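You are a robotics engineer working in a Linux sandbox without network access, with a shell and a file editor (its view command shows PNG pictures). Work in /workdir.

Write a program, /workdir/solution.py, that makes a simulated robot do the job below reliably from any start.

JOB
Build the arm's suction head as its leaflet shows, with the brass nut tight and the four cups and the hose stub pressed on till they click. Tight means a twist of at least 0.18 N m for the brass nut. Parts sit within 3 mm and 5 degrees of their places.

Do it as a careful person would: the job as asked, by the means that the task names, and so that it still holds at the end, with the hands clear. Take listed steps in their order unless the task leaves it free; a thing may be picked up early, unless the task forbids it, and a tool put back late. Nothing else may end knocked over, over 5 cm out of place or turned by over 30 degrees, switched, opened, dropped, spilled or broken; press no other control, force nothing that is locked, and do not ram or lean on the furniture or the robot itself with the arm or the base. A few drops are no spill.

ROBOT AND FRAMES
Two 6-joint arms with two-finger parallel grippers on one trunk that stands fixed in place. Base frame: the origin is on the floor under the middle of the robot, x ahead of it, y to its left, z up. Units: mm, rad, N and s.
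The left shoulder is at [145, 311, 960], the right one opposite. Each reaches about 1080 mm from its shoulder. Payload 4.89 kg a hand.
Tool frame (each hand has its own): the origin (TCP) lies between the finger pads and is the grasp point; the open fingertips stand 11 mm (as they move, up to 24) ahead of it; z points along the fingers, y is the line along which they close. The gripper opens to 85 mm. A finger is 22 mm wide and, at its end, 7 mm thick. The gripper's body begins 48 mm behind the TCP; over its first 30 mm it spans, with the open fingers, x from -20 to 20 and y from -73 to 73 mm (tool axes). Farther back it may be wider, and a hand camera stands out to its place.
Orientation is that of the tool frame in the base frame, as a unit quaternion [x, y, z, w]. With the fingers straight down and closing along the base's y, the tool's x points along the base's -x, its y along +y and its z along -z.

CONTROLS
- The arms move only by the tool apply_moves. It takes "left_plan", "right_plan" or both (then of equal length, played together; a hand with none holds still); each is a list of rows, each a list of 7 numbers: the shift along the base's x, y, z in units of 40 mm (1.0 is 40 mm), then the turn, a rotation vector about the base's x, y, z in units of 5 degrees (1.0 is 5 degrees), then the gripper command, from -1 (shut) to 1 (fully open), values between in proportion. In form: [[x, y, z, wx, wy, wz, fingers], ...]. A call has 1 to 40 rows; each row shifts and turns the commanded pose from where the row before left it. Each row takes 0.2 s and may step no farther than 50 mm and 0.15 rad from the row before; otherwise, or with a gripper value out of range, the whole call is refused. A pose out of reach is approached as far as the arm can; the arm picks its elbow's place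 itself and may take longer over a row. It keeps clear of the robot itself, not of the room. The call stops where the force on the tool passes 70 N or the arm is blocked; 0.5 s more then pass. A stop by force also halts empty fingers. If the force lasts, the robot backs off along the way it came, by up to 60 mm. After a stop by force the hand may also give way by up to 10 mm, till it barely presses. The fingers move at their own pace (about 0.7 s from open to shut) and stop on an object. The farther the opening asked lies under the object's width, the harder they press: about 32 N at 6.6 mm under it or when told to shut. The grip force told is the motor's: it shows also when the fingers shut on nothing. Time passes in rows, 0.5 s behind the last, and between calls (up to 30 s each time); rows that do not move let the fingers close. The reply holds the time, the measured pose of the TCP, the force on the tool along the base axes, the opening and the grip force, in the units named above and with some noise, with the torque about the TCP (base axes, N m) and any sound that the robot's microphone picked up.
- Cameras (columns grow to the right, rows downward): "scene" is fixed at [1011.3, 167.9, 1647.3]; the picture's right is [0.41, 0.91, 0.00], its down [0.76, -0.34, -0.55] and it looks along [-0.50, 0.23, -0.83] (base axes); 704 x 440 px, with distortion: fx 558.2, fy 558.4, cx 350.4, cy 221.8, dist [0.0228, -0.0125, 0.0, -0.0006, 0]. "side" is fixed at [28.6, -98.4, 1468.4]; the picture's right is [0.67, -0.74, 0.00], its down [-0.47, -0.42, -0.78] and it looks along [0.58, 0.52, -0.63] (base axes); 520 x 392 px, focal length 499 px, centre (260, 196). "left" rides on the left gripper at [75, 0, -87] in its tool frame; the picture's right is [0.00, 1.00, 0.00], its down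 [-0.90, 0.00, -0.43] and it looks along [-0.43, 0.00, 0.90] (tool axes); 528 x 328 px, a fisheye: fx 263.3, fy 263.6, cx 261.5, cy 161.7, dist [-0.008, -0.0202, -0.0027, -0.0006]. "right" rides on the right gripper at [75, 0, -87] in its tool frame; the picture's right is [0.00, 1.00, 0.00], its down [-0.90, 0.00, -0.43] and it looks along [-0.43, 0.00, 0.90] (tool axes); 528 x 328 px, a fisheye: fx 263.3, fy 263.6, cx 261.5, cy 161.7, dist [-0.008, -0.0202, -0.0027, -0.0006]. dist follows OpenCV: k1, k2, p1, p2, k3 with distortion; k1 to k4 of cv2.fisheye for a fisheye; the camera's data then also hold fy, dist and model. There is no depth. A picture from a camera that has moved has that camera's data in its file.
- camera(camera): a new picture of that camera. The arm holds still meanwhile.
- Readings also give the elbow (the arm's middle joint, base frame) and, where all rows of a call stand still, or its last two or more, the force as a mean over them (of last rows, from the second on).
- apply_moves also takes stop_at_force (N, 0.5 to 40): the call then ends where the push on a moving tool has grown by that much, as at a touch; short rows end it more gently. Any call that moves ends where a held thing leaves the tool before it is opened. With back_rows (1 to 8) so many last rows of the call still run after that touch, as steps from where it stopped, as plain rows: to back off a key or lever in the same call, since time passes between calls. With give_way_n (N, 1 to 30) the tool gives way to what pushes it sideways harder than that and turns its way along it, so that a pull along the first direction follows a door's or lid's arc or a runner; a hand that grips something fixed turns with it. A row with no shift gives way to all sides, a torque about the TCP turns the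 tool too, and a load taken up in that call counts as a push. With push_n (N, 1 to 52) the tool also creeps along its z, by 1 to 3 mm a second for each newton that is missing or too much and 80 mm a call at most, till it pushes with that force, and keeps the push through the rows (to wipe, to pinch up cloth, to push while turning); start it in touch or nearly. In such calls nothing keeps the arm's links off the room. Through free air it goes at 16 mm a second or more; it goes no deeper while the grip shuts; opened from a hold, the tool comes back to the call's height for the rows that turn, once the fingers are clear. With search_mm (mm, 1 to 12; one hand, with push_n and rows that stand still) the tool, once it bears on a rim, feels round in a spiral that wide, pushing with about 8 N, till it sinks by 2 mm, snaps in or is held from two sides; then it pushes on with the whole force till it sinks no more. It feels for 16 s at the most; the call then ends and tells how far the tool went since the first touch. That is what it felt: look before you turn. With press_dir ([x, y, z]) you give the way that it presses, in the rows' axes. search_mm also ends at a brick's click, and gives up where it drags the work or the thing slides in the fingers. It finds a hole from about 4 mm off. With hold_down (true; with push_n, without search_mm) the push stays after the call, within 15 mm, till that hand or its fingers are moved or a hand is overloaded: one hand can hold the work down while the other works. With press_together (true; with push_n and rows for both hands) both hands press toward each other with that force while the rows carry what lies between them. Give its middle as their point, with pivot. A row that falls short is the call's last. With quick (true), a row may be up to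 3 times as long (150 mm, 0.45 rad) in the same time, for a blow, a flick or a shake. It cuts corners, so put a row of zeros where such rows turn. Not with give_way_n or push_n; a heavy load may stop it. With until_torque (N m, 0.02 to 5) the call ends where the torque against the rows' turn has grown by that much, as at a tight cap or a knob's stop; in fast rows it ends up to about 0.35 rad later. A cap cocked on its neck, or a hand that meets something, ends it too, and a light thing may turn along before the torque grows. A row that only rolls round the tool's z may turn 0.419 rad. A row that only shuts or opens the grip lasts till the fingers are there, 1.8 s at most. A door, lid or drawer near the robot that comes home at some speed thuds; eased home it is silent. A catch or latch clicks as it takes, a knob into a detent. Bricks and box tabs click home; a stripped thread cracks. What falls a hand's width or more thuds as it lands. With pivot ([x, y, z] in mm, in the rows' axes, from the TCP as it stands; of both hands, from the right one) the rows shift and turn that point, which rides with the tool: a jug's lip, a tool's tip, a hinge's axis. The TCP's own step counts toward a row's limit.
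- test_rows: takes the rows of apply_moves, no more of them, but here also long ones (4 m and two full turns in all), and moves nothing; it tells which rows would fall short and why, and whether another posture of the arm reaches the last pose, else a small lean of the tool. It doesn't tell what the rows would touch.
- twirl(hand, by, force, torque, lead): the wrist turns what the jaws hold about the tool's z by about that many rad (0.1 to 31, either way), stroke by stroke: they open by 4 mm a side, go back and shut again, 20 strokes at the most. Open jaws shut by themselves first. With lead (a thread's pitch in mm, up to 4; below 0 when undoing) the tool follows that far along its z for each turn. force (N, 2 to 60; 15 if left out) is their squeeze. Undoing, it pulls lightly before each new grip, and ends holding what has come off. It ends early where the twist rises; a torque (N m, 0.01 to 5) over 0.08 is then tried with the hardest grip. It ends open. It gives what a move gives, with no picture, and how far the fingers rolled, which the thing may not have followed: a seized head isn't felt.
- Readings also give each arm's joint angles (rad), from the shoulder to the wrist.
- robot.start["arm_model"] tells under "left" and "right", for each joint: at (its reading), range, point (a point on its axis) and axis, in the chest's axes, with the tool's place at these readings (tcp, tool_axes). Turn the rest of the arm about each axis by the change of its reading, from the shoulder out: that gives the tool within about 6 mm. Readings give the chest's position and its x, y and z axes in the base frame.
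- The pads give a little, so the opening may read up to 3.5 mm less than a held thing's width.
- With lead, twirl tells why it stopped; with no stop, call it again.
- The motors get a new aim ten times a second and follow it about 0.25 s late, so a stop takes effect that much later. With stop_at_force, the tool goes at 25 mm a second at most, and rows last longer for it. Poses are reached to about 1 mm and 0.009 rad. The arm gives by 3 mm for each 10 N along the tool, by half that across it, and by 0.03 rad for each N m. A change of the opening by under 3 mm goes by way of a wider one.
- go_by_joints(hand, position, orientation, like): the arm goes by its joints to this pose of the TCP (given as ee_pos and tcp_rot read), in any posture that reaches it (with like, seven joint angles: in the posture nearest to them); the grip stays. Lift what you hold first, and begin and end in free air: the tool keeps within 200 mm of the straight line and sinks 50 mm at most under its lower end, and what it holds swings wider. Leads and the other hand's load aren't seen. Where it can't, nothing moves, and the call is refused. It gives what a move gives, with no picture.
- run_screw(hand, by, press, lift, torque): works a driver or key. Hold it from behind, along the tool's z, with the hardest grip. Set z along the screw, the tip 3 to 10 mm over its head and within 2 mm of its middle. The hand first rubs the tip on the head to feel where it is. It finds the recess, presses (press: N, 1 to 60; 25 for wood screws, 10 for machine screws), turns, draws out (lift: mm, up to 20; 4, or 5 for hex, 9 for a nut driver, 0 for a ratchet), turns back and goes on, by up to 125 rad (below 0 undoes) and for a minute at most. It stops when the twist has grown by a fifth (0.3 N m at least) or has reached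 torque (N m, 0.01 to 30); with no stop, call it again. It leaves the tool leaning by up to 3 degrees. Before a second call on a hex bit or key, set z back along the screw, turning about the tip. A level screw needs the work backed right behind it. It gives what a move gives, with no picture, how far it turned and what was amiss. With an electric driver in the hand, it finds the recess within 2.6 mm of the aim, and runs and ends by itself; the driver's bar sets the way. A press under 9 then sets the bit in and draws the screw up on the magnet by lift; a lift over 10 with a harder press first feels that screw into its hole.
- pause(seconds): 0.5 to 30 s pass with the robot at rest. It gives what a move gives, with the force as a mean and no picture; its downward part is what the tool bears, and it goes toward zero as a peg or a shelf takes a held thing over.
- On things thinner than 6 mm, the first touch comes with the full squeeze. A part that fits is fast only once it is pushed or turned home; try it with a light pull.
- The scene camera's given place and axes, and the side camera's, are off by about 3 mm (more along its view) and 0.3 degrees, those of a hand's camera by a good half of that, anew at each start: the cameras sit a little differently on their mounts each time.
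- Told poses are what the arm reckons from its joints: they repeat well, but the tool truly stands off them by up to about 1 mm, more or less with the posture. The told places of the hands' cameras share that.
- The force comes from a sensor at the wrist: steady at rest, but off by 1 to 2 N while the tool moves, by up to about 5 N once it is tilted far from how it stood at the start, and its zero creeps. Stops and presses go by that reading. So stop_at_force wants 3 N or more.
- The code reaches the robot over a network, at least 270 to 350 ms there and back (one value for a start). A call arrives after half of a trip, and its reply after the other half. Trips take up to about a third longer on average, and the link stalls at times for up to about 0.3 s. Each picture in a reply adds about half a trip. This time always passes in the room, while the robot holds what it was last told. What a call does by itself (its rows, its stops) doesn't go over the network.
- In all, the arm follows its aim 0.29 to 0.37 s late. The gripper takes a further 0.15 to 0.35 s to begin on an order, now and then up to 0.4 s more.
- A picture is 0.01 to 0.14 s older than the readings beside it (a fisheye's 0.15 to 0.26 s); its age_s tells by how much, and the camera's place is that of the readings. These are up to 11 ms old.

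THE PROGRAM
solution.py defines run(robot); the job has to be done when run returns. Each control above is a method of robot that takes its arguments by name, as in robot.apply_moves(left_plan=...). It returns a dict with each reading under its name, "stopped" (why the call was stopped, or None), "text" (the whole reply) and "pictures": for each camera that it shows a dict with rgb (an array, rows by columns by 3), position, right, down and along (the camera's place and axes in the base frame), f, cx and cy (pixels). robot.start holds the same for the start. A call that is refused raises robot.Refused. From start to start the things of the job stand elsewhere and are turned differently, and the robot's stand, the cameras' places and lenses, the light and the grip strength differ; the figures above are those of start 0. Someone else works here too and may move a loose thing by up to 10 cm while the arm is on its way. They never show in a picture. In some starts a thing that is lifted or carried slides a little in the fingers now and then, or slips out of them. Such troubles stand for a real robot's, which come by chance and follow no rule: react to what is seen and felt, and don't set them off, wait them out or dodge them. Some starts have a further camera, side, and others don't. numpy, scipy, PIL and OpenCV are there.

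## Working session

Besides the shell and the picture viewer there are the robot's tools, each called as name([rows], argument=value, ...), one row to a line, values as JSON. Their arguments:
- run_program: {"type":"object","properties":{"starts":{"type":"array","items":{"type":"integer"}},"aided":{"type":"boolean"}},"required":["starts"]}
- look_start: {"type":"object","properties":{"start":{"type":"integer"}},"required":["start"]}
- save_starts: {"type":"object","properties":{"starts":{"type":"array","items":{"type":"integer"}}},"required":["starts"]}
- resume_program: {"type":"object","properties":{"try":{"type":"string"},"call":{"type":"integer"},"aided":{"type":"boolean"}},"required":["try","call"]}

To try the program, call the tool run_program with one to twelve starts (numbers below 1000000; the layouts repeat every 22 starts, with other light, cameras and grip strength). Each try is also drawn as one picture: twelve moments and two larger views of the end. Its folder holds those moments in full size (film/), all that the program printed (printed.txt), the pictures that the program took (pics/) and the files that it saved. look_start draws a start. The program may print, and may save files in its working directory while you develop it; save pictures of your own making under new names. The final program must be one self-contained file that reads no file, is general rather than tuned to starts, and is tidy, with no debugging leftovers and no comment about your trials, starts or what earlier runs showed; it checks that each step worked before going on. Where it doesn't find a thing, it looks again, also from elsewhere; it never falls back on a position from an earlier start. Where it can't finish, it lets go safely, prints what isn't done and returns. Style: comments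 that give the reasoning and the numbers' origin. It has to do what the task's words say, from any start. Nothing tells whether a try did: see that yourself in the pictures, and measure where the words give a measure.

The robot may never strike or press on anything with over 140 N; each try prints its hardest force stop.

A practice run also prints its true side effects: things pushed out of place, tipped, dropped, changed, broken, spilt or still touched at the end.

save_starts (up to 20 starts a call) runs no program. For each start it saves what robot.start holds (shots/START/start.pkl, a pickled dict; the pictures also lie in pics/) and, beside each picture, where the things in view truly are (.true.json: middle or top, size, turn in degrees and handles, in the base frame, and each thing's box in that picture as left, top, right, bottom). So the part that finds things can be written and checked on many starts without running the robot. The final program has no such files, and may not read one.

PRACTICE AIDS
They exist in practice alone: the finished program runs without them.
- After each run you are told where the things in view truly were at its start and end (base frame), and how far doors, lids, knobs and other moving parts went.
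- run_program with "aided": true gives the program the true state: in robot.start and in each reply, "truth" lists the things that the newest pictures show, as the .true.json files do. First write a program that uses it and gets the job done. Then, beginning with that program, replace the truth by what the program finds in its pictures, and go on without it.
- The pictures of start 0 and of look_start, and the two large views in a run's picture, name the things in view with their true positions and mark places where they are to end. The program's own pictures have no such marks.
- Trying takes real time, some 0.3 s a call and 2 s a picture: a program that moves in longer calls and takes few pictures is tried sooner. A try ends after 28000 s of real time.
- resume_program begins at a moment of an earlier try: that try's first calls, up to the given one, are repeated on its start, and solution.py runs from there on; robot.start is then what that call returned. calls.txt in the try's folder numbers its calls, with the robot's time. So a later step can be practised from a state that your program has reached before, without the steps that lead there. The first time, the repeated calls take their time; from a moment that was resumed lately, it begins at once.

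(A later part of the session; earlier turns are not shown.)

```bash
cd /workdir; ls -ld --time-style=full-iso runs/02*/solution.py runs/02*/printed.txt; cat runs/021*/printed.txt | grep -v shot | tail -n +36
```

```text
-rw-r--r-- 1 agent agent  4270 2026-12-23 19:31:02.833103536 +0000 runs/020_start22/printed.txt
-rw-r--r-- 1 agent agent 30256 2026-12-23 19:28:57.253068670 +0000 runs/020_start22/solution.py
-rw-r--r-- 1 agent agent 19403 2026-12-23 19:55:01.721164226 +0000 runs/021_start22/printed.txt
-rw-r--r-- 1 agent agent 30225 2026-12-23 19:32:35.988339631 +0000 runs/021_start22/solution.py
-rw-r--r-- 1 agent agent 18900 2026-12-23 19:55:09.901164571 +0000 runs/021_start7/printed.txt
-rw-r--r-- 1 agent agent 30225 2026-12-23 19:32:32.858956423 +0000 runs/021_start7/solution.py
#30 t=54 l p=[703.2 460.4 876.6] y=-112 F=[-0.6  0.1  0.1] T=0.01 w=32.5 ff=0.1 
    impeller [702.16 462.63 740.  ] yaw 33.0 tilt 0.0 share 0.83/47 err [0.23 0.22 0.  ]
#32 t=56 l p=[702.7 462.6 802.9] y=-113 F=[-0.3 -0.3  0.7] T=0.01 w=32.5 ff=0.0 
#33 t=58 l p=[701.4 463.1 781.2] y=-113 F=[ 0.2 -0.2  0.5] T=0.01 w=32.5 ff=0.2 
#34 t=60 l p=[701.4 463.2 781.3] y=-113 F=[ 0.  -0.3  1.2] T=0.01 w=15.6 ff=30.7 
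    gripped [702.34 463.87 740.  ] yaw 33.0 tilt 0.0 share 0.60/42 err [0.19 0.19 0.  ] [701.99 464.04 738.1 ] yaw 33.0 tilt 3.5 share 0.88/42 err [1.41 1.87 1.76]
    pose -136.0 room -0.2
#36 t=63 l p=[520.7 446.5 892.4] y=-136 F=[ 0.3  0.4 -0.3] T=0.01 w=15.6 ff=30.8 
#37 t=65 l p=[519.8 446.7 882.7] y=-136 F=[0.2 0.2 0.1] T=0.01 w=15.6 ff=30.6 
    held [520.63 447.06 841.35] [520.72 446.85 840.18] yaw 9.7 tilt 2.2 share 0.70/40 err [1.81 1.71 1.87] | [520.3  446.78 841.35] yaw 9.7 tilt 0.3 share 0.72/40 err [0.19 0.19 0.01]
    body [521.83 447.53 740.  ] yaw 92.6 tilt 0.0 share 0.86/71 err [0.2  0.22 0.  ]
    shift [ 1.52  0.74 -4.  ]
#39 t=67 l p=[522.  448.  878.2] y=-136 F=[0.  0.6 0.5] T=0.0 w=15.6 ff=31.1 
#40 t=71 l p=[521.7 447.5 790.4] y=-136 F=[0.3 0.2 0.4] T=0.01 w=15.6 ff=30.3 stopped in row 12 (left hand): the force on the tool changed by as much as was asked
    gap -0.75
#41 t=73 l p=[521.7 447.5 790.6] y=-136 F=[-0.2  0.   0.5] T=0.01 w=18.9 ff=0.0 
#42 t=75 l p=[521.9 447.5 876.9] y=-136 F=[-0.5 -0.6 -1.1] T=0.01 w=19.6 ff=0.1 
    body [521.12 447.2  740.  ] yaw 92.1 tilt 0.0 share 0.85/86 err [0.17 0.2  0.  ]
    placed [521.   447.29 750.48] yaw 9.2 tilt 0.3 share 0.56/34 err [1.25 1.26 2.59] [521.12 447.2  750.  ]
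    ===== seal ring
    pose -135.0 room 12.0
#44 t=78 l p=[398.1 475.3 877.3] y=-135 F=[ 0.6 -1.8  1. ] T=-0.11 w=19.6 ff=0.1 
    seal ring [411.66 453.33 740.  ] yaw 1.0 tilt 0.0 share 0.78/144 err [0.16 0.15 0.  ]
#46 t=80 l p=[396.5 476.3 784.1] y=-135 F=[ 0.3 -2.4  0.5] T=-0.09 w=19.6 ff=0.0 
#47 t=82 l p=[396.6 476.4 768.9] y=-135 F=[ 0.4 -1.7  0.5] T=-0.07 w=19.6 ff=0.0 
#48 t=83 l p=[396.6 476.4 768.8] y=-135 F=[-0.1 -1.7  0.6] T=-0.06 w=4.4 ff=27.6 
    gripped [413.19 453.42 740.  ] yaw 1.0 tilt 0.0 share 0.67/63 err [0.15 0.13 0.  ] [413.12 453.81 741.51] yaw 1.0 tilt 0.5 share 0.76/62 err [0.4  0.52 1.77]
    pose -179.0 room -5.3
#50 t=87 l p=[524.7 474.9 880.7] y=-179 F=[ 0.2 -0.1  1.8] T=-0.02 w=4.4 ff=27.9 
    body [521.04 446.98 740.  ] yaw 92.3 tilt 0.0 share 0.79/104 err [0.19 0.18 0.  ]
#52 t=90 l p=[524.2 475.3 813.2] y=-179 F=[-0.3  0.1  1.1] T=0.0 w=4.4 ff=27.8 
    held [520.58 446.97 784.58] [520.53 447.51 786.53] yaw -42.9 tilt 0.8 share 0.64/61 err [0.47 0.47 1.69] | [520.39 446.95 784.58] yaw -42.9 tilt 0.3 share 0.57/63 err [0.15 0.17 0.01]
    body [521.36 447.   740.  ] yaw 92.0 tilt 0.0 share 0.78/50 err [0.17 0.21 0.  ]
    shift [ 0.93  0.03 -4.  ]
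#54 t=91 l p=[525.6 475.1 809.4] y=-179 F=[-0.6  0.   1.3] T=-0.02 w=4.4 ff=27.8 
#55 t=93 l p=[525.7 475.  801.3] y=-179 F=[-0.6 -0.6  2.4] T=-0.04 w=4.4 ff=27.6 stopped in row 2 (left hand): the force on the tool changed by as much as was asked
    gap 2.36
#56 t=95 l p=[525.7 475.  801.3] y=-179 F=[ 0.  -0.1  1.4] T=-0.01 w=12.1 ff=0.1 
#57 t=97 l p=[525.6 475.2 876.7] y=-179 F=[ 0.1 -0.1  1.5] T=-0.03 w=12.1 ff=0.1 
    body [520.97 447.08 740.  ] yaw 92.0 tilt 0.0 share 0.77/117 err [0.17 0.17 0.  ]
    placed [521.91 447.31 773.22] yaw -42.9 tilt 1.0 share 0.72/104 err [0.31 0.36 1.31] [520.97 447.08 770.  ]
    ===== pleated filter
    pose -173.0 room 12.0
#59 t=100 l p=[791.1 463.5 877. ] y=-173 F=[ 0.2 -0.4 -0.2] T=0.0 w=56.4 ff=0.0 
    pleated filter [789.83 464.85 740.  ] yaw -141.0 tilt 0.0 share 0.85/105 err [0.16 0.16 0.  ]
#61 t=102 l p=[789.2 465.2 796.8] y=-173 F=[0.3 0.1 0.2] T=0.0 w=56.4 ff=0.1 
#62 t=104 l p=[790.3 464.5 770.4] y=-172 F=[-0.1  0.   0.4] T=0.01 w=56.4 ff=0.0 
#63 t=107 l p=[790.3 464.5 770.7] y=-172 F=[0.  0.  0.5] T=0.0 w=39.6 ff=30.5 
    gripped [790.5  464.47 740.  ] yaw -141.0 tilt 0.0 share 0.72/111 err [0.1  0.12 0.  ] [790.   464.66 740.66] yaw -141.0 tilt 0.7 share 0.78/110 err [0.35 0.28 0.39]
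    pose -172.0 room 8.88
#65 t=111 l p=[521.1 447.5 882.3] y=-172 F=[-0.1  0.3 -0.3] T=0.0 w=39.6 ff=30.6 
#66 t=112 l p=[520.2 446.8 872. ] y=-172 F=[ 0.3  0.  -0.1] T=0.01 w=39.6 ff=30.7 
    held [521.19 446.6  841.72] [521.24 446.92 841.74] yaw -140.5 tilt 1.1 share 0.57/110 err [0.53 0.32 0.5 ] | [521.38 446.69 841.72] yaw -140.5 tilt 0.2 share 0.59/111 err [0.12 0.12 0.01]
    body [521.58 447.14 740.  ] yaw 92.4 tilt 0.0 share 0.94/62 err [0.24 0.19 0.  ]
    shift [ 0.14  0.44 -4.  ]
#68 t=114 l p=[520.8 446.9 868.3] y=-172 F=[ 0.  -0.1 -0.6] T=0.0 w=39.6 ff=30.9 
#69 t=116 l p=[521.  447.6 863.1] y=-172 F=[ 0.1 -0.1 -0.5] T=0.0 w=39.6 ff=30.6 stopped in row 2 (left hand): the force on the tool changed by as much as was asked
    gap 54.62
#70 t=119 l p=[521.4 447.  808.3] y=-172 F=[0.6 0.3 0.7] T=0.0 w=39.6 ff=30.8 stopped in row 8 (left hand): the force on the tool changed by as much as was asked
    gap -0.18
#71 t=121 l p=[520.8 447.7 808.4] y=-172 F=[ 0.8 -0.1 -0.4] T=0.0 w=48.5 ff=0.0 
#72 t=123 l p=[520.6 447.3 877. ] y=-172 F=[ 0.   0.2 -0.2] T=0.0 w=48.5 ff=0.1 
    body [520.78 447.3  740.  ] yaw 92.5 tilt 0.0 share 0.98/62 err [0.23 0.19 0.  ]
    placed [519.97 447.22 779.09] yaw -140.2 tilt 1.3 share 0.59/95 err [0.98 0.6  1.16] [520.78 447.3  778.  ]
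    ===== filter cover
    pose -173.0 room 12.0
#74 t=126 l p=[684.9 586.9 876.8] y=-173 F=[ 0.3  0.1 -0.4] T=-0.01 w=72.8 ff=0.1 
    filter cover [683.32 587.42 740.  ] yaw 51.0 tilt 0.0 share 0.80/101 err [0.14 0.17 0.  ]
#76 t=128 l p=[683.7 586.8 798.5] y=-173 F=[-0.1  0.5  0. ] T=0.02 w=72.8 ff=0.0 
#77 t=130 l p=[683.2 587.3 766.9] y=-173 F=[ 0.  -0.1 -0.1] T=0.01 w=72.4 ff=0.1 
#78 t=132 l p=[683.3 587.1 766.9] y=-173 F=[0.  0.4 0.4] T=-0.02 w=55.9 ff=30.3 
    gripped [684.11 587.53 740.  ] yaw 51.1 tilt 0.0 share 0.50/109 err [0.12 0.15 0.  ] [683.78 587.5  740.7 ] yaw 51.1 tilt 0.7 share 0.65/108 err [0.32 0.22 0.31]
    pose -146.0 room 8.94
#80 t=136 l p=[519.7 447.4 879.2] y=-146 F=[-0.4  1.  -0.2] T=0.01 w=55.9 ff=30.5 
#81 t=138 l p=[520.6 446.8 867.4] y=-146 F=[-0.3  0.6  0.2] T=0.01 w=55.9 ff=30.9 
    held [521.68 447.28 840.18] [521.09 447.01 840.95] yaw 77.5 tilt 1.4 share 0.65/108 err [0.28 0.25 0.29] | [521.66 447.05 840.19] yaw 77.4 tilt 0.2 share 0.56/108 err [0.12 0.14 0.01]
    body [520.8  447.39 740.  ] yaw 91.7 tilt 0.0 share 0.84/61 err [0.22 0.21 0.  ]
    shift [-0.87  0.31 -4.  ]
#83 t=140 l p=[519.8 447.  863.2] y=-146 F=[ 0.1  0.3 -0.4] T=0.0 w=55.9 ff=30.1 
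#84 t=143 l p=[519.9 446.9 804.6] y=-146 F=[0.7 0.  0.6] T=0.01 w=55.9 ff=30.1 stopped in row 8 (left hand): the force on the tool changed by as much as was asked
    gap -0.41
#85 t=145 l p=[519.9 446.9 804.6] y=-146 F=[ 0.2 -0.1  0.6] T=-0.01 w=63.9 ff=0.1 
#86 t=147 l p=[519.3 446.4 877. ] y=-146 F=[ 0.2 -0.3 -0.3] T=-0.01 w=63.9 ff=0.1 
    body [520.07 447.18 740.  ] yaw 91.3 tilt 0.0 share 0.80/61 err [0.23 0.22 0.  ]
    placed [519.71 446.96 778.6 ] yaw 77.2 tilt 0.2 share 0.86/97 err [0.39 0.38 0.58] [520.07 447.18 778.  ]
    ===== nozzle cross
    pose -142.0 room 12.0
#88 t=150 l p=[316.6 596.2 876.9] y=-143 F=[ 0.4  0.5 -0.2] T=-0.02 w=40.0 ff=0.0 
    nozzle cross [314.86 597.52 740.  ] yaw -95.1 tilt 0.0 share 0.68/231 err [0.12 0.13 0.  ]
#90 t=152 l p=[313.9 598.  793.8] y=-143 F=[0.3 0.4 0.4] T=0.01 w=40.0 ff=0.0 
#91 t=154 l p=[314.9 597.5 774.8] y=-143 F=[-0.1  0.3  0. ] T=0.01 w=40.0 ff=0.0 
#92 t=156 l p=[314.9 597.5 774.9] y=-143 F=[-0.1  0.2 -0.4] T=0.01 w=23.1 ff=31.0 
    gripped [315.83 597.51 740.  ] yaw -95.7 tilt 0.0 share 0.58/137 err [0.12 0.13 0.  ] [314.69 597.4  741.45] yaw -94.7 tilt 1.8 share 0.81/136 err [0.26 0.22 0.36]
    pose -136.0 room 10.67
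#94 t=160 l p=[519.1 447.  885.4] y=-136 F=[-0.3 -0.1 -0.6] T=0.0 w=23.1 ff=31.0 
#95 t=161 l p=[519.  447.2 875.6] y=-136 F=[ 0.   0.6 -0.2] T=0.0 w=23.1 ff=31.0 
    held [520.77 446.92 841.54] [519.72 446.77 842.52] yaw -87.6 tilt 2.1 share 0.72/137 err [0.28 0.21 0.38] | [520.56 446.67 841.54] yaw -88.4 tilt 0.1 share 0.57/137 err [0.13 0.12 0.01]
    body [519.9  446.87 740.  ] yaw 91.3 tilt 0.0 share 0.74/27 err [0.43 0.34 0.  ]
    shift [ 0.18  0.11 -4.  ]
#97 t=163 l p=[520.2 446.8 871.4] y=-136 F=[ 0.5 -0.1 -0.3] T=0.01 w=23.1 ff=30.8 
#98 t=166 l p=[520.2 446.8 840. ] y=-136 F=[0.2 0.1 1.3] T=0.0 w=23.1 ff=31.2 stopped in row 5 (left hand): the force on the tool changed by as much as was asked
    gap 0.61
#99 t=168 l p=[520.2 446.8 840. ] y=-136 F=[-0.4  0.   0.3] T=0.0 w=31.6 ff=0.1 
#100 t=169 l p=[520.1 446.7 877.5] y=-136 F=[-0.9  0.1  0. ] T=-0.01 w=31.6 ff=0.0 
    body [520.09 447.07 740.  ] yaw 91.6 tilt 0.0 share 0.77/22 err [0.44 0.43 0.  ]
    cross [520.24 447.01 806.32] yaw -88.4 tilt 0.0 share 0.57/170 err [0.18 0.19 0.42]
    placed [519.49 446.81 807.88] yaw -88.0 tilt 1.4 share 0.68/170 err [0.27 0.25 0.55] [520.24 447.01 806.32]
    ===== light ring
    pose -135.0 room 12.0
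#102 t=172 l p=[629.1 352.3 876.6] y=-135 F=[-0.3  0.2 -0.3] T=0.0 w=66.5 ff=0.1 
    light ring [628.32 353.97 740.  ] yaw 165.0 tilt 0.0 share 0.75/136 err [0.16 0.15 0.  ]
#104 t=174 l p=[628.3 354.  782.2] y=-135 F=[ 0.4 -0.3  0.4] T=0.0 w=66.5 ff=0.1 
#105 t=176 l p=[628.4 354.  763.5] y=-135 F=[0.  0.2 0.4] T=0.01 w=66.5 ff=0.2 
#106 t=178 l p=[628.3 354.  763.4] y=-135 F=[ 0.3 -0.4 -0.1] T=0.01 w=49.6 ff=30.7 
    gripped [629.27 354.49 740.  ] yaw 165.0 tilt 0.0 share 0.63/142 err [0.1 0.1 0. ] [628.58 353.67 741.2 ] yaw 165.0 tilt 0.7 share 0.80/143 err [0.25 0.26 0.42]
    pose -141.0 room 4.01
#108 t=182 l p=[519.3 446.9 875.2] y=-141 F=[-0.2  0.  -0.3] T=-0.01 w=49.6 ff=30.8 
    body [520.16 447.11 740.  ] yaw 91.4 tilt 0.0 share 0.68/22 err [0.53 0.34 0.  ]
    cross [520.09 446.55 806.37] yaw -88.0 tilt 0.0 share 0.63/84 err [0.22 0.19 0.41]
#110 t=184 l p=[519.2 447.  856.1] y=-141 F=[-0.3 -0.1  0.6] T=0.0 w=49.6 ff=30.2 
    held [520.08 447.4  832.74] [518.88 446.13 834.66] yaw 158.9 tilt 1.4 share 0.77/144 err [0.29 0.26 0.46] | [520.07 447.28 832.75] yaw 158.9 tilt 0.2 share 0.66/143 err [0.1  0.1  0.01]
    body [520.46 447.22 740.  ] yaw 91.8 tilt 0.0 share 0.85/26 err [0.46 0.38 0.  ]
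    cross [520.32 446.68 806.34] yaw -88.3 tilt 0.0 share 0.60/87 err [0.23 0.17 0.36]
    shift [ 1.55  1.08 -4.  ]
#112 t=186 l p=[521.7 447.8 852.4] y=-141 F=[-0.2  0.4 -0.2] T=0.01 w=49.6 ff=30.7 
#113 t=188 l p=[521.8 447.8 837. ] y=-141 F=[0.5 0.2 0.9] T=0.01 w=49.1 ff=30.5 stopped in row 3 (left hand): the force on the tool changed by as much as was asked
    gap 1.46
#114 t=190 l p=[521.7 447.8 837. ] y=-141 F=[-0.2  0.3  0.5] T=0.0 w=58.5 ff=0.1 
#115 t=191 l p=[521.7 447.8 876.7] y=-141 F=[ 0.1 -0.1 -0.5] T=0.0 w=58.5 ff=0.0 
    body [519.97 447.2  740.  ] yaw 91.8 tilt 0.0 share 0.95/22 err [0.55 0.42 0.  ]
    cross [520.57 447.13 806.5 ] yaw -88.2 tilt 0.0 share 0.66/154 err [0.17 0.13 0.36]
    placed [520.88 447.33 815.19] yaw 159.1 tilt 1.3 share 0.88/142 err [0.33 0.27 0.62] [519.97 447.2  814.  ]
    ===== brass nut
    pose -142.0 room 12.0
#117 t=195 l p=[786.7 375.2 877.2] y=-143 F=[-0.4  0.  -0.5] T=0.01 w=44.4 ff=0.1 
    brass nut [786.01 377.11 740.  ] yaw 80.0 tilt 0.0 share 0.90/87 err [0.16 0.17 0.  ]
#119 t=197 l p=[785.9 377.3 788. ] y=-142 F=[-0.4 -0.3  0.4] T=0.01 w=44.4 ff=0.0 
#120 t=199 l p=[786.  377.5 767.1] y=-143 F=[0.1 0.4 0.5] T=0.01 w=44.4 ff=0.1 
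#121 t=200 l p=[786.  377.5 767.3] y=-143 F=[0.5 0.8 0.4] T=0.0 w=28.1 ff=30.8 
    gripped [786.67 377.45 740.  ] yaw 80.0 tilt 0.0 share 0.79/91 err [0.11 0.11 0.  ] [785.91 376.91 741.19] yaw 80.0 tilt 0.5 share 0.82/91 err [0.41 0.35 0.57]
    pose -153.0 room 5.3
#123 t=204 l p=[518.8 447.3 879.3] y=-153 F=[ 0.1 -0.2 -0.9] T=0.0 w=28.1 ff=30.7 
#124 t=206 l p=[520.1 446.6 868.8] y=-153 F=[-0.6  0.1 -0.2] T=0.0 w=28.1 ff=30.8 
    held [520.1  446.77 841.35] [519.52 446.46 842.2 ] yaw 69.2 tilt 0.1 share 0.88/91 err [0.5  0.36 0.63] | [520.04 446.74 841.35] yaw 69.2 tilt 0.1 share 0.81/91 err [0.11 0.11 0.01]
    body [520.13 447.47 740.  ] yaw 92.0 tilt 0.0 share 0.83/29 err [0.43 0.25 0.  ]
    cross [520.56 447.14 806.52] yaw -88.2 tilt 0.0 share 0.74/92 err [0.22 0.15 0.41]
    shift [ 0.06  0.72 -4.  ]
#126 t=208 l p=[519.6 448.7 864.4] y=-153 F=[-0.1 -0.5 -0.7] T=0.0 w=28.1 ff=30.4 
#127 t=209 l p=[519.7 448.2 859.9] y=-153 F=[-0.3  0.2  0.6] T=0.0 w=28.1 ff=31.0 stopped in row 2 (left hand): the force on the tool changed by as much as was asked
    gap 6.45
#128 t=266 l p=[518.9 448.2 858.2] y=-155 F=[-0.2 -0.2 -0.2] T=0.0 w=42.3 ff=0.2 fingers rolled: 12.601 strokes: 6
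    gap 4.75
#129 t=321 l p=[518.8 448.7 856.4] y=-157 F=[-0.2 -0.1 -0.3] T=0.01 w=42.3 ff=0.1 fingers rolled: 12.601 strokes: 6
    gap 2.96
#130 t=378 l p=[518.1 447.9 853.8] y=-159 F=[ 0.5  0.4 -0.6] T=-0.01 w=42.3 ff=0.0 fingers rolled: 12.601 strokes: 6
    gap 0.36
#131 t=393 l p=[518.4 447.8 853.8] y=-127 F=[ 0.2 -0.4  0.2] T=0.0 w=42.3 ff=0.0 fingers rolled: 0.454 strokes: 2 stopped: the twist at the wrist rose to the torque asked for
    gap 0.35
#132 t=395 l p=[518.4 447.8 853.8] y=-127 F=[ 0.4 -0.3  0.4] T=-0.02 w=36.4 ff=0.0 
#133 t=397 l p=[518.5 447.7 877.2] y=-127 F=[-0.2 -0.4 -0.6] T=-0.01 w=36.4 ff=0.0 
    body [515.93 445.7  740.  ] yaw 92.0 tilt 0.0 share 0.14/22 err [0.89 0.92 0.  ]
    cross [515.69 446.79 806.6 ] yaw -88.2 tilt 0.0 share 0.24/68 err [0.48 0.33 0.47]
    placed [518.74 446.82 827.73] yaw 95.6 tilt 0.6 share 0.80/90 err [0.47 0.47 0.9 ] [515.93 445.7  826.  ]
    ===== suction cup
    pose -128.0 room 12.0
#135 t=399 l p=[494.7 350.9 877.1] y=-128 F=[0.3 0.6 0.6] T=0.0 w=35.2 ff=0.1 
    suction cup [494.2  353.42 740.  ] yaw 9.0 tilt 0.0 share 0.78/69 err [0.19 0.21 0.  ]
#137 t=401 l p=[494.2 353.5 803.5] y=-128 F=[0.2 0.3 0.1] T=0.01 w=35.2 ff=0.1 
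#138 t=403 l p=[494.3 353.7 772.8] y=-128 F=[-0.1  0.4  0.6] T=0.0 w=35.2 ff=0.1 
#139 t=405 l p=[494.3 353.7 772.7] y=-128 F=[-0.1  0.9  0.4] T=0.01 w=19.6 ff=30.5 
    gripped [494.88 354.01 740.  ] yaw 9.0 tilt 0.0 share 0.83/52 err [0.15 0.16 0.  ] [495.   353.63 740.18] yaw 9.0 tilt 1.1 share 0.85/52 err [0.41 0.43 0.74]
    pose -90.0 room 7.89
#141 t=409 l p=[517.1 402.6 884.1] y=-90 F=[-0.4 -0.2  0.2] T=0.0 w=19.6 ff=31.0 
    body [519.13 447.56 740.  ] yaw 97.2 tilt 0.0 share 0.50/68 err [0.31 0.26 0.  ]
< truncated lines 182-242 >
....06 841.23] yaw -48.1 tilt 0.3 share 0.67/43 err [0.18 0.17 0.01]
    body [670.59 457.02 740.  ] yaw -138.0 tilt 0.0 share 0.94/84 err [0.2  0.15 0.  ]
    shift [-0.21  0.21 -4.  ]
#37 t=65 l p=[670.9 456.6 878.7] y=-179 F=[-0.1  0.3  0.6] T=0.01 w=16.0 ff=41.7 
#38 t=70 l p=[670.7 456.7 791.5] y=-179 F=[0.4 0.3 1. ] T=0.01 w=16.0 ff=40.4 stopped in row 12 (left hand): the force on the tool changed by as much as was asked
    gap -1.99
#39 t=71 l p=[670.6 456.8 791.6] y=-179 F=[-0.4  1.2  0.7] T=0.0 w=19.8 ff=0.1 
#40 t=74 l p=[670.5 456.4 876.7] y=-179 F=[ 0.3  0.  -0.2] T=-0.01 w=19.8 ff=0.1 
    body [670.4  456.83 740.  ] yaw -138.0 tilt 0.0 share 0.93/97 err [0.17 0.15 0.  ]
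    placed [670.01 456.25 750.56] yaw -48.1 tilt 0.9 share 0.61/33 err [1.37 1.15 2.57] [670.4  456.83 750.  ]
    ===== seal ring
    pose 150.0 room 12.0
#42 t=77 l p=[674.7 275.9 877.1] y=150 F=[-0.4  0.5 -0.2] T=-0.01 w=19.8 ff=0.1 
    seal ring [655.53 253.78 740.  ] yaw 84.0 tilt 0.0 share 0.74/144 err [0.16 0.15 0.  ]
#44 t=79 l p=[674.1 274.5 785. ] y=150 F=[0.  0.3 0.2] T=0.0 w=19.8 ff=0.1 
#45 t=80 l p=[673.6 274.4 768.4] y=150 F=[-0.4  0.5  0.4] T=-0.02 w=19.8 ff=0.0 
#46 t=82 l p=[673.8 274.6 768.3] y=150 F=[-0.6  0.2  0.1] T=-0.04 w=4.2 ff=37.7 
    gripped [657.04 252.84 740.  ] yaw 84.0 tilt 0.0 share 0.87/60 err [0.13 0.16 0.  ] [657.4  253.44 742.06] yaw 84.1 tilt 2.8 share 0.92/59 err [0.47 0.45 1.27]
    pose 131.0 room -5.89
#48 t=86 l p=[693.3 471.1 881. ] y=130 F=[-0.6 -0.4  0. ] T=-0.08 w=4.2 ff=37.5 
    body [670.45 456.68 740.  ] yaw -138.1 tilt 0.0 share 0.85/94 err [0.21 0.17 0.  ]
#50 t=88 l p=[693.2 472.1 812.7] y=131 F=[-0.4  0.2 -0.1] T=-0.03 w=4.2 ff=37.2 
    held [670.18 456.92 784.19] [670.64 457.54 786.26] yaw 64.4 tilt 2.4 share 0.64/58 err [0.43 0.48 1.3 ] | [669.93 456.96 784.19] yaw 64.4 tilt 0.3 share 0.57/61 err [0.15 0.2  0.01]
    body [670.63 456.48 740.  ] yaw -138.2 tilt 0.0 share 0.93/45 err [0.22 0.17 0.  ]
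    shift [ 0.71 -0.47 -4.  ]
#52 t=90 l p=[694.6 471.1 809.3] y=131 F=[-0.2  0.   0. ] T=-0.04 w=4.2 ff=37.6 
#53 t=92 l p=[694.8 471.2 800.9] y=130 F=[-0.3  0.4  1.6] T=-0.02 w=4.6 ff=37.0 stopped in row 2 (left hand): the force on the tool changed by as much as was asked
    gap 1.98
#54 t=94 l p=[694.2 470.6 801.1] y=130 F=[-0.7  0.4  0.1] T=-0.06 w=12.2 ff=0.0 
#55 t=96 l p=[694.1 471.  876.7] y=131 F=[-0.9  0.  -0.2] T=-0.08 w=12.2 ff=0.0 
    body [670.63 456.64 740.  ] yaw -138.2 tilt 0.0 share 0.88/108 err [0.16 0.16 0.  ]
    placed [671.66 456.47 773.72] yaw 64.4 tilt 1.2 share 0.80/105 err [0.3  0.31 1.12] [670.63 456.64 770.  ]
    ===== pleated filter
    pose 135.0 room 12.0
#57 t=98 l p=[866.8 430.8 877.3] y=135 F=[-0.4  0.1 -0.3] T=0.01 w=56.2 ff=0.0 
    pleated filter [866.64 429.68 740.  ] yaw -82.0 tilt 0.0 share 0.92/106 err [0.15 0.15 0.  ]
#59 t=100 l p=[866.9 430.  797.3] y=135 F=[0.  0.3 0.7] T=0.02 w=56.2 ff=0.1 
#60 t=102 l p=[866.3 429.6 770.8] y=135 F=[-0.3  0.3  0.5] T=0.01 w=56.2 ff=0.0 
#61 t=105 l p=[866.3 429.6 771.2] y=135 F=[-0.6  0.4  2.7] T=0.01 w=39.1 ff=40.9 
    gripped [866.8  428.88 740.  ] yaw -82.0 tilt 0.0 share 0.80/110 err [0.1 0.1 0. ] [866.57 429.39 740.5 ] yaw -82.0 tilt 0.7 share 0.75/110 err [0.29 0.34 0.38]
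    pose 139.0 room 9.47
#63 t=109 l p=[670.1 456.6 882.2] y=139 F=[-0.2  0.1  0.5] T=0.0 w=39.1 ff=40.2 
#64 t=110 l p=[670.2 457.4 871.6] y=139 F=[-0.3  0.2  0.2] T=0.02 w=39.1 ff=40.6 
    held [670.83 456.81 840.74] [671.53 456.5  840.09] yaw -78.2 tilt 0.4 share 0.78/110 err [0.39 0.34 0.42] | [670.94 456.85 840.74] yaw -78.2 tilt 0.2 share 0.71/109 err [0.11 0.1  0.01]
    body [670.44 456.63 740.  ] yaw -138.0 tilt 0.0 share 0.95/62 err [0.21 0.2  0.  ]
    shift [-0.49 -0.19 -4.  ]
#66 t=112 l p=[670.1 457.4 867.8] y=139 F=[-0.4  0.6  0.4] T=0.01 w=39.1 ff=40.4 
#67 t=116 l p=[669.9 457.2 809.1] y=139 F=[-0.1  0.6  1.3] T=0.02 w=39.1 ff=40.7 stopped in row 8 (left hand): the force on the tool changed by as much as was asked
    gap 0.04
#68 t=118 l p=[669.9 457.2 809.1] y=139 F=[0.  0.4 0.6] T=0.02 w=47.9 ff=0.1 
#69 t=120 l p=[669.7 457.  876.9] y=139 F=[-0.1  0.7 -0.3] T=0.0 w=47.9 ff=0.1 
    body [670.41 456.64 740.  ] yaw -138.1 tilt 0.0 share 0.92/64 err [0.21 0.2  0.  ]
    placed [669.87 457.28 778.79] yaw -78.3 tilt 0.2 share 0.65/94 err [0.79 0.75 1.06] [670.41 456.64 778.  ]
    ===== filter cover
    pose 142.0 room 12.0
#71 t=123 l p=[420.  219.1 877.3] y=142 F=[-0.2  1.   0.8] T=0.01 w=71.8 ff=0.1 
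    filter cover [420.77 217.67 740.  ] yaw -0.0 tilt 0.0 share 0.77/102 err [0.17 0.16 0.  ]
#73 t=125 l p=[420.4 217.5 798.6] y=143 F=[-0.2  0.   0.9] T=0.01 w=71.8 ff=0.2 
#74 t=128 l p=[420.6 217.4 767.2] y=142 F=[0.1 0.6 1.3] T=0.02 w=71.8 ff=0.1 
#75 t=130 l p=[420.5 217.4 767.3] y=142 F=[0.  0.5 0.8] T=0.02 w=55.5 ff=40.8 
    gripped [420.9  217.26 740.  ] yaw -0.0 tilt 0.0 share 0.73/106 err [0.11 0.09 0.  ] [420.97 217.25 739.91] yaw -0.0 tilt 0.1 share 0.74/108 err [0.39 0.32 0.37]
    pose 169.0 room 8.94
#77 t=134 l p=[669.7 456.8 878.3] y=169 F=[-0.2  0.1  0.1] T=0.0 w=55.5 ff=40.5 
#78 t=136 l p=[669.7 456.7 868.5] y=169 F=[-0.4  0.6  0.5] T=0.02 w=55.5 ff=40.6 
    held [670.41 456.82 841.39] [669.86 456.73 841.73] yaw 26.9 tilt 1.5 share 0.72/108 err [0.29 0.22 0.3 ] | [670.3  456.77 841.39] yaw 26.8 tilt 0.4 share 0.58/106 err [0.12 0.12 0.01]
    body [670.6  456.75 740.  ] yaw -137.9 tilt 0.0 share 0.97/68 err [0.22 0.17 0.  ]
    shift [ 0.73  0.04 -4.  ]
#80 t=138 l p=[671.4 456.2 864.4] y=169 F=[-0.3  0.2  0.5] T=0.02 w=55.5 ff=40.2 
#81 t=142 l p=[670.9 456.4 807.5] y=169 F=[-0.4  0.6  0.1] T=0.02 w=55.5 ff=41.1 stopped in row 8 (left hand): the force on the tool changed by as much as was asked
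    gap 2.73
#82 t=143 l p=[670.9 456.3 807.8] y=169 F=[-0.3  0.5  0.3] T=0.0 w=64.2 ff=0.0 
#83 t=145 l p=[671.  456.2 876.8] y=169 F=[-0.1  0.7 -0.1] T=0.0 w=64.2 ff=0.0 
    body [670.59 456.68 740.  ] yaw -138.2 tilt 0.0 share 0.93/67 err [0.22 0.18 0.  ]
    placed [670.95 456.66 777.81] yaw 26.6 tilt 0.4 share 0.86/97 err [0.37 0.39 0.57] [670.59 456.68 778.  ]
    ===== nozzle cross
    pose 172.0 room 12.0
#85 t=148 l p=[475.  521.3 877.4] y=172 F=[-0.1  0.2  0.1] T=0.01 w=40.3 ff=0.1 
    nozzle cross [474.81 520.35 740.  ] yaw -14.7 tilt 0.0 share 0.90/231 err [0.1 0.1 0. ]
#87 t=150 l p=[474.7 520.  794.1] y=173 F=[0.2 0.4 0.1] T=0.01 w=40.3 ff=0.0 
#88 t=152 l p=[475.  520.1 773.9] y=173 F=[-0.6  0.3  0.6] T=0.01 w=40.3 ff=0.0 
#89 t=154 l p=[474.9 520.  774. ] y=173 F=[-0.5  0.1  0.8] T=0.01 w=23.6 ff=40.8 
    gripped [475.58 520.31 740.  ] yaw -14.7 tilt 0.0 share 0.77/171 err [0.1  0.08 0.  ] [474.77 520.43 741.02] yaw -14.7 tilt 0.8 share 0.82/167 err [0.27 0.1  0.34]
    pose 139.0 room 10.49
#91 t=158 l p=[670.1 456.3 885.3] y=139 F=[-0.3  0.5  0.2] T=0.01 w=23.6 ff=40.9 
#92 t=159 l p=[670.8 457.6 875.6] y=140 F=[-0.4  0.5 -0.3] T=0.03 w=23.6 ff=40.5 
    held [670.58 457.47 841.57] [670.76 457.26 841.35] yaw -48.3 tilt 0.8 share 0.68/167 err [0.23 0.26 0.36] | [670.82 457.27 841.57] yaw -48.1 tilt 0.2 share 0.68/170 err [0.09 0.09 0.01]
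    body [670.36 456.83 740.  ] yaw -137.8 tilt 0.0 share 0.95/43 err [0.25 0.29 0.  ]
    shift [-0.43 -0.4  -4.  ]
#94 t=161 l p=[669.4 457.  871.4] y=140 F=[ 0.1  0.7 -0.3] T=0.02 w=23.6 ff=40.6 
#95 t=164 l p=[669.9 456.7 840.1] y=140 F=[-0.3  0.4  1.4] T=0.02 w=23.6 ff=40.4 stopped in row 5 (left hand): the force on the tool changed by as much as was asked
    gap -0.03
#96 t=166 l p=[669.9 456.8 840.1] y=140 F=[-0.3  0.4  0.3] T=0.02 w=31.5 ff=0.2 
#97 t=167 l p=[669.8 456.9 877.4] y=140 F=[-0.2  0.6  0. ] T=0.0 w=31.5 ff=0.1 
    body [670.45 456.96 740.  ] yaw -137.5 tilt 0.0 share 0.91/45 err [0.24 0.22 0.  ]
    cross [670.3  456.97 806.06] yaw -48.2 tilt 0.0 share 0.71/212 err [0.16 0.16 0.38]
    placed [669.86 457.45 807.08] yaw -48.2 tilt 0.9 share 0.74/210 err [0.27 0.25 0.57] [670.3  456.97 806.06]
    ===== light ring
    pose 142.0 room 12.0
#99 t=170 l p=[826.2 350.7 876.9] y=143 F=[-0.9 -0.1 -0.1] T=0.0 w=65.7 ff=0.1 
    light ring [827.15 349.32 740.  ] yaw 15.0 tilt 0.0 share 0.87/137 err [0.13 0.13 0.  ]
#101 t=173 l p=[828.  350.2 781.8] y=143 F=[-0.7  0.4  0.9] T=0.01 w=65.7 ff=0.1 
#102 t=174 l p=[826.4 349.1 762.8] y=143 F=[-0.2  0.3  0.5] T=0.03 w=65.7 ff=0.1 
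#103 t=177 l p=[826.4 349.1 762.8] y=142 F=[0.  0.6 0.9] T=0.02 w=49.8 ff=40.7 
    gripped [827.03 347.94 740.  ] yaw 15.0 tilt 0.0 share 0.76/143 err [0.1  0.09 0.  ] [826.36 348.41 740.99] yaw 15.0 tilt 0.6 share 0.88/143 err [0.3  0.24 0.43]
    pose 162.0 room 3.89
#105 t=180 l p=[669.5 456.7 875.2] y=162 F=[-0.4  0.4  0.4] T=0.0 w=49.8 ff=40.5 
    body [670.28 456.99 740.  ] yaw -137.2 tilt 0.0 share 1.00/27 err [0.32 0.4  0.  ]
    cross [670.03 457.22 806.22] yaw -47.6 tilt 0.0 share 0.71/92 err [0.21 0.19 0.4 ]
#107 t=183 l p=[668.9 457.4 856.4] y=162 F=[-0.7  0.3  0.4] T=0.01 w=49.8 ff=39.9 
    held [670.8  457.38 832.84] [669.87 457.7  833.99] yaw 34.8 tilt 0.3 share 0.83/143 err [0.38 0.18 0.47] | [670.74 457.35 832.84] yaw 34.8 tilt 0.6 share 0.69/143 err [0.09 0.1  0.01]
    body [671.52 456.   740.  ] yaw -138.7 tilt 0.0 share 0.66/35 err [0.31 0.41 0.  ]
    cross [670.38 457.21 806.25] yaw -47.9 tilt 0.0 share 0.75/87 err [0.22 0.22 0.36]
    shift [ 1.67 -1.68 -4.  ]
#109 t=184 l p=[670.4 455.6 851.9] y=162 F=[-0.4  0.5  0.7] T=0.02 w=49.8 ff=40.1 
#110 t=186 l p=[670.8 455.6 847.3] y=162 F=[-0.9  0.6 -0.1] T=0.0 w=49.8 ff=40.2 stopped in row 2 (left hand): the force on the tool changed by as much as was asked
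    gap 11.39
#111 t=188 l p=[670.8 455.9 836.7] y=162 F=[-0.4  1.   1.8] T=0.02 w=49.8 ff=39.5 stopped in row 2 (left hand): the force on the tool changed by as much as was asked
    gap 0.79
#112 t=190 l p=[670.8 455.9 836.7] y=162 F=[-0.3  0.5  0.6] T=0.02 w=58.5 ff=0.1 
#113 t=191 l p=[670.9 455.8 876.8] y=162 F=[-0.5  0.2  0.2] T=0.01 w=58.5 ff=0.1 
    body [670.53 456.94 740.  ] yaw -137.7 tilt 0.0 share 0.89/28 err [0.36 0.39 0.  ]
    cross [670.79 456.28 806.61] yaw -48.5 tilt 0.0 share 0.77/153 err [0.21 0.12 0.37]
    placed [671.14 455.99 814.67] yaw 35.8 tilt 1.0 share 0.83/142 err [0.38 0.18 0.6 ] [670.53 456.94 814.  ]
    ===== brass nut
    pose 165.0 room 12.0
#115 t=194 l p=[545.3 360.  876.9] y=165 F=[0.  0.6 0.2] T=0.0 w=44.5 ff=0.1 
    brass nut [546.22 359.36 740.  ] yaw 47.0 tilt 0.0 share 0.98/87 err [0.16 0.16 0.  ]
#117 t=196 l p=[546.5 358.7 788.4] y=165 F=[-0.5  0.3  0.7] T=0.02 w=44.5 ff=0.0 
#118 t=198 l p=[545.9 359.6 766.6] y=165 F=[-0.3  0.3  0.3] T=0.01 w=44.5 ff=0.1 
#119 t=200 l p=[545.8 359.5 766.6] y=165 F=[-0.9  0.5  0.8] T=0.01 w=28.9 ff=41.1 
    gripped [546.73 359.85 740.  ] yaw 47.0 tilt 0.0 share 0.97/91 err [0.09 0.09 0.  ] [546.62 359.91 740.26] yaw 47.0 tilt 0.3 share 0.98/91 err [0.45 0.27 0.55]
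    pose 168.0 room 4.84
#121 t=203 l p=[669.7 457.3 878.5] y=168 F=[-0.6  0.2  0.1] T=0.01 w=28.9 ff=40.8 
#122 t=205 l p=[670.3 456.4 867.9] y=168 F=[-0.3  0.7  0.2] T=0.01 w=28.9 ff=41.2 
    held [670.97 456.26 841.07] [670.78 456.27 841.33] yaw 50.0 tilt 0.4 share 0.92/91 err [0.51 0.27 0.58] | [670.93 456.26 841.07] yaw 50.0 tilt 0.1 share 0.91/91 err [0.1  0.1  0.01]
    body [670.91 456.69 740.  ] yaw -137.7 tilt 0.0 share 0.81/27 err [0.36 0.45 0.  ]
    cross [670.6  456.39 806.58] yaw -48.2 tilt 0.0 share 0.87/85 err [0.19 0.16 0.37]
    shift [-0.01  0.44 -4.  ]
#124 t=207 l p=[669.1 457.2 863.4] y=168 F=[-0.6  0.6  0.4] T=0.01 w=28.9 ff=40.6 
#125 t=208 l p=[669.2 457.2 859.9] y=168 F=[0.6 0.7 1.4] T=0.01 w=28.9 ff=40.9 stopped in row 2 (left hand): the force on the tool changed by as much as was asked
    gap 7.27
#126 t=265 l p=[668.8 457.  858.3] y=167 F=[0.2 0.3 0.7] T=0.01 w=44.1 ff=0.1 fingers rolled: 12.601 strokes: 6
    gap 5.67
#127 t=325 l p=[669.7 458.1 857.5] y=165 F=[-0.3  0.3  0.5] T=0.01 w=44.1 ff=0.1 fingers rolled: 12.601 strokes: 6
    gap 4.87
#128 t=393 l p=[669.1 457.9 856.7] y=-123 F=[-0.3  0.3  0.8] T=0.0 w=44.1 ff=0.0 fingers rolled: 12.095 strokes: 7 stopped: the twist at the wrist rose to the torque asked for
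    gap 4.08
#129 t=395 l p=[669.1 457.9 856.7] y=-123 F=[0.  0.2 0.7] T=-0.01 w=35.7 ff=0.2 
#130 t=397 l p=[669.1 457.5 877. ] y=-123 F=[-0.2  0.5  0.6] T=-0.01 w=36.1 ff=0.1 
    body [668.87 457.76 740.  ] yaw -138.7 tilt 0.0 share 0.45/58 err [0.37 0.43 0.  ]
    cross [667.92 456.97 806.48] yaw -49.2 tilt 0.0 share 0.21/108 err [0.25 0.28 0.47]
    placed [669.24 457.9  826.7 ] yaw 117.7 tilt 0.7 share 0.94/90 err [0.38 0.47 0.78] [668.87 457.76 826.  ]
    ===== suction cup
    pose -128.0 room 12.0
#132 t=400 l p=[803.  459.7 876.4] y=-127 F=[-0.8 -0.3  1.1] T=0.01 w=36.1 ff=0.1 
    suction cup [803.03 459.48 740.  ] yaw -170.0 tilt 0.0 share 0.84/69 err [0.18 0.19 0.  ]
#134 t=402 l p=[803.  460.3 804.1] y=-128 F=[ 0.4 -0.3  0.7] T=0.0 w=36.1 ff=0.1 
#135 t=404 l p=[802.8 459.2 773.6] y=-128 F=[-0.3  0.3  1.3] T=0.01 w=35.7 ff=0.0 
#136 t=406 l p=[802.8 459.2 773.5] y=-128 F=[0.1 0.  1.1] T=0.0 w=19.8 ff=41.3 
    gripped [803.33 460.06 740.  ] yaw -170.0 tilt 0.0 share 0.81/54 err [0.14 0.14 0.  ] [803.21 459.72 740.48] yaw -170.0 tilt 0.4 share 0.80/54 err [0.39 0.43 0.71]
    pose -52.0 room 8.38
#138 t=410 l p=[697.8 424.4 884.6] y=-52 F=[ 0.3 -0.1  0.6] T=0.01 w=19.8 ff=40.5 
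    body [669.15 457.46 740.  ] yaw -140.0 tilt 0.0 share 0.46/68 err [0.28 0.28 0.  ]
    cross [669.11 457.16 806.45] yaw -49.1 tilt 0.0 share 0.33/51 err [0.45 0.49 0.45]
#140 t=412 l p=[697.8 424.  863.6] y=-51 F=[-0.4  0.5  1.2] T=0.02 w=19.8 ff=40.5 
    held [696.94 424.46 830.32] [697.08 424.74 830.1 ] yaw -93.7 tilt 1.1 share 0.69/54 err [0.42 0.81 0.87] | [696.99 424.53 830.32] yaw -93.8 tilt 0.4 share 0.72/53 err [0.15 0.18 0.01]
    body [669.1  457.55 740.  ] yaw -140.0 tilt 0.0 share 0.41/68 err [0.26 0.26 0.  ]
    cross [668.76 457.18 806.46] yaw -49.2 tilt 0.0 share 0.46/24 err [0.53 0.6  0.46]
    shift [-0.03  0.13 -4.  ]
#142 t=414 l p=[697.5 424.  859.4] y=-51 F=[-0.2  0.   1. ] T=0.01 w=19.8 ff=41.1 
#143 t=416 l p=[698.1 424.4 854.1] y=-51 F=[-0.3 -0.1  0.3] T=0.0 w=19.8 ff=40.4 stopped in row 3 (left hand): the force on the tool changed by as much as was asked
    gap 6.82
#144 t=418 l p=[697.7 423.8 847.1] y=-51 F=[-0.6  0.2  6. ] T=0.0 w=19.8 ff=40.7 
    gap -0.18
#145 t=419 l p=[697.9 423.7 846.9] y=-51 F=[-3.1  0.3 19.6] T=0.01 w=19.8 ff=40.4 
    gap -0.37
#146 t=421 l p=[697.9 423.8 846.9] y=-51 F=[-3.4 -1.9 26.4] T=0.03 w=19.8 ff=40.4 
    gap -0.38
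#147 t=424 l p=[698. 424. 847.] y=-51 F=[-0.3 -0.2  0.7] T=0.01 w=27.0 ff=0.1 
#148 t=426 l p=[697.9 424.  865.9] y=-51 F=[-0.1  0.4  0.6] T=0.0 w=27.0 ff=0.0 
    body [669.17 457.14 740.  ] yaw -143.8 tilt 0.0 share 0.44/68 err [0.27 0.26 0.  ]
    cross [667.62 456.14 806.46] yaw -52.1 tilt 0.0 share 0.43/21 err [0.45 0.52 0.49]
    placed [694.83 422.51 812.84] yaw -97.6 tilt 1.1 share 0.25/57 err [1.03 0.94 1.68] [694.69 422.46 814.  ]
```

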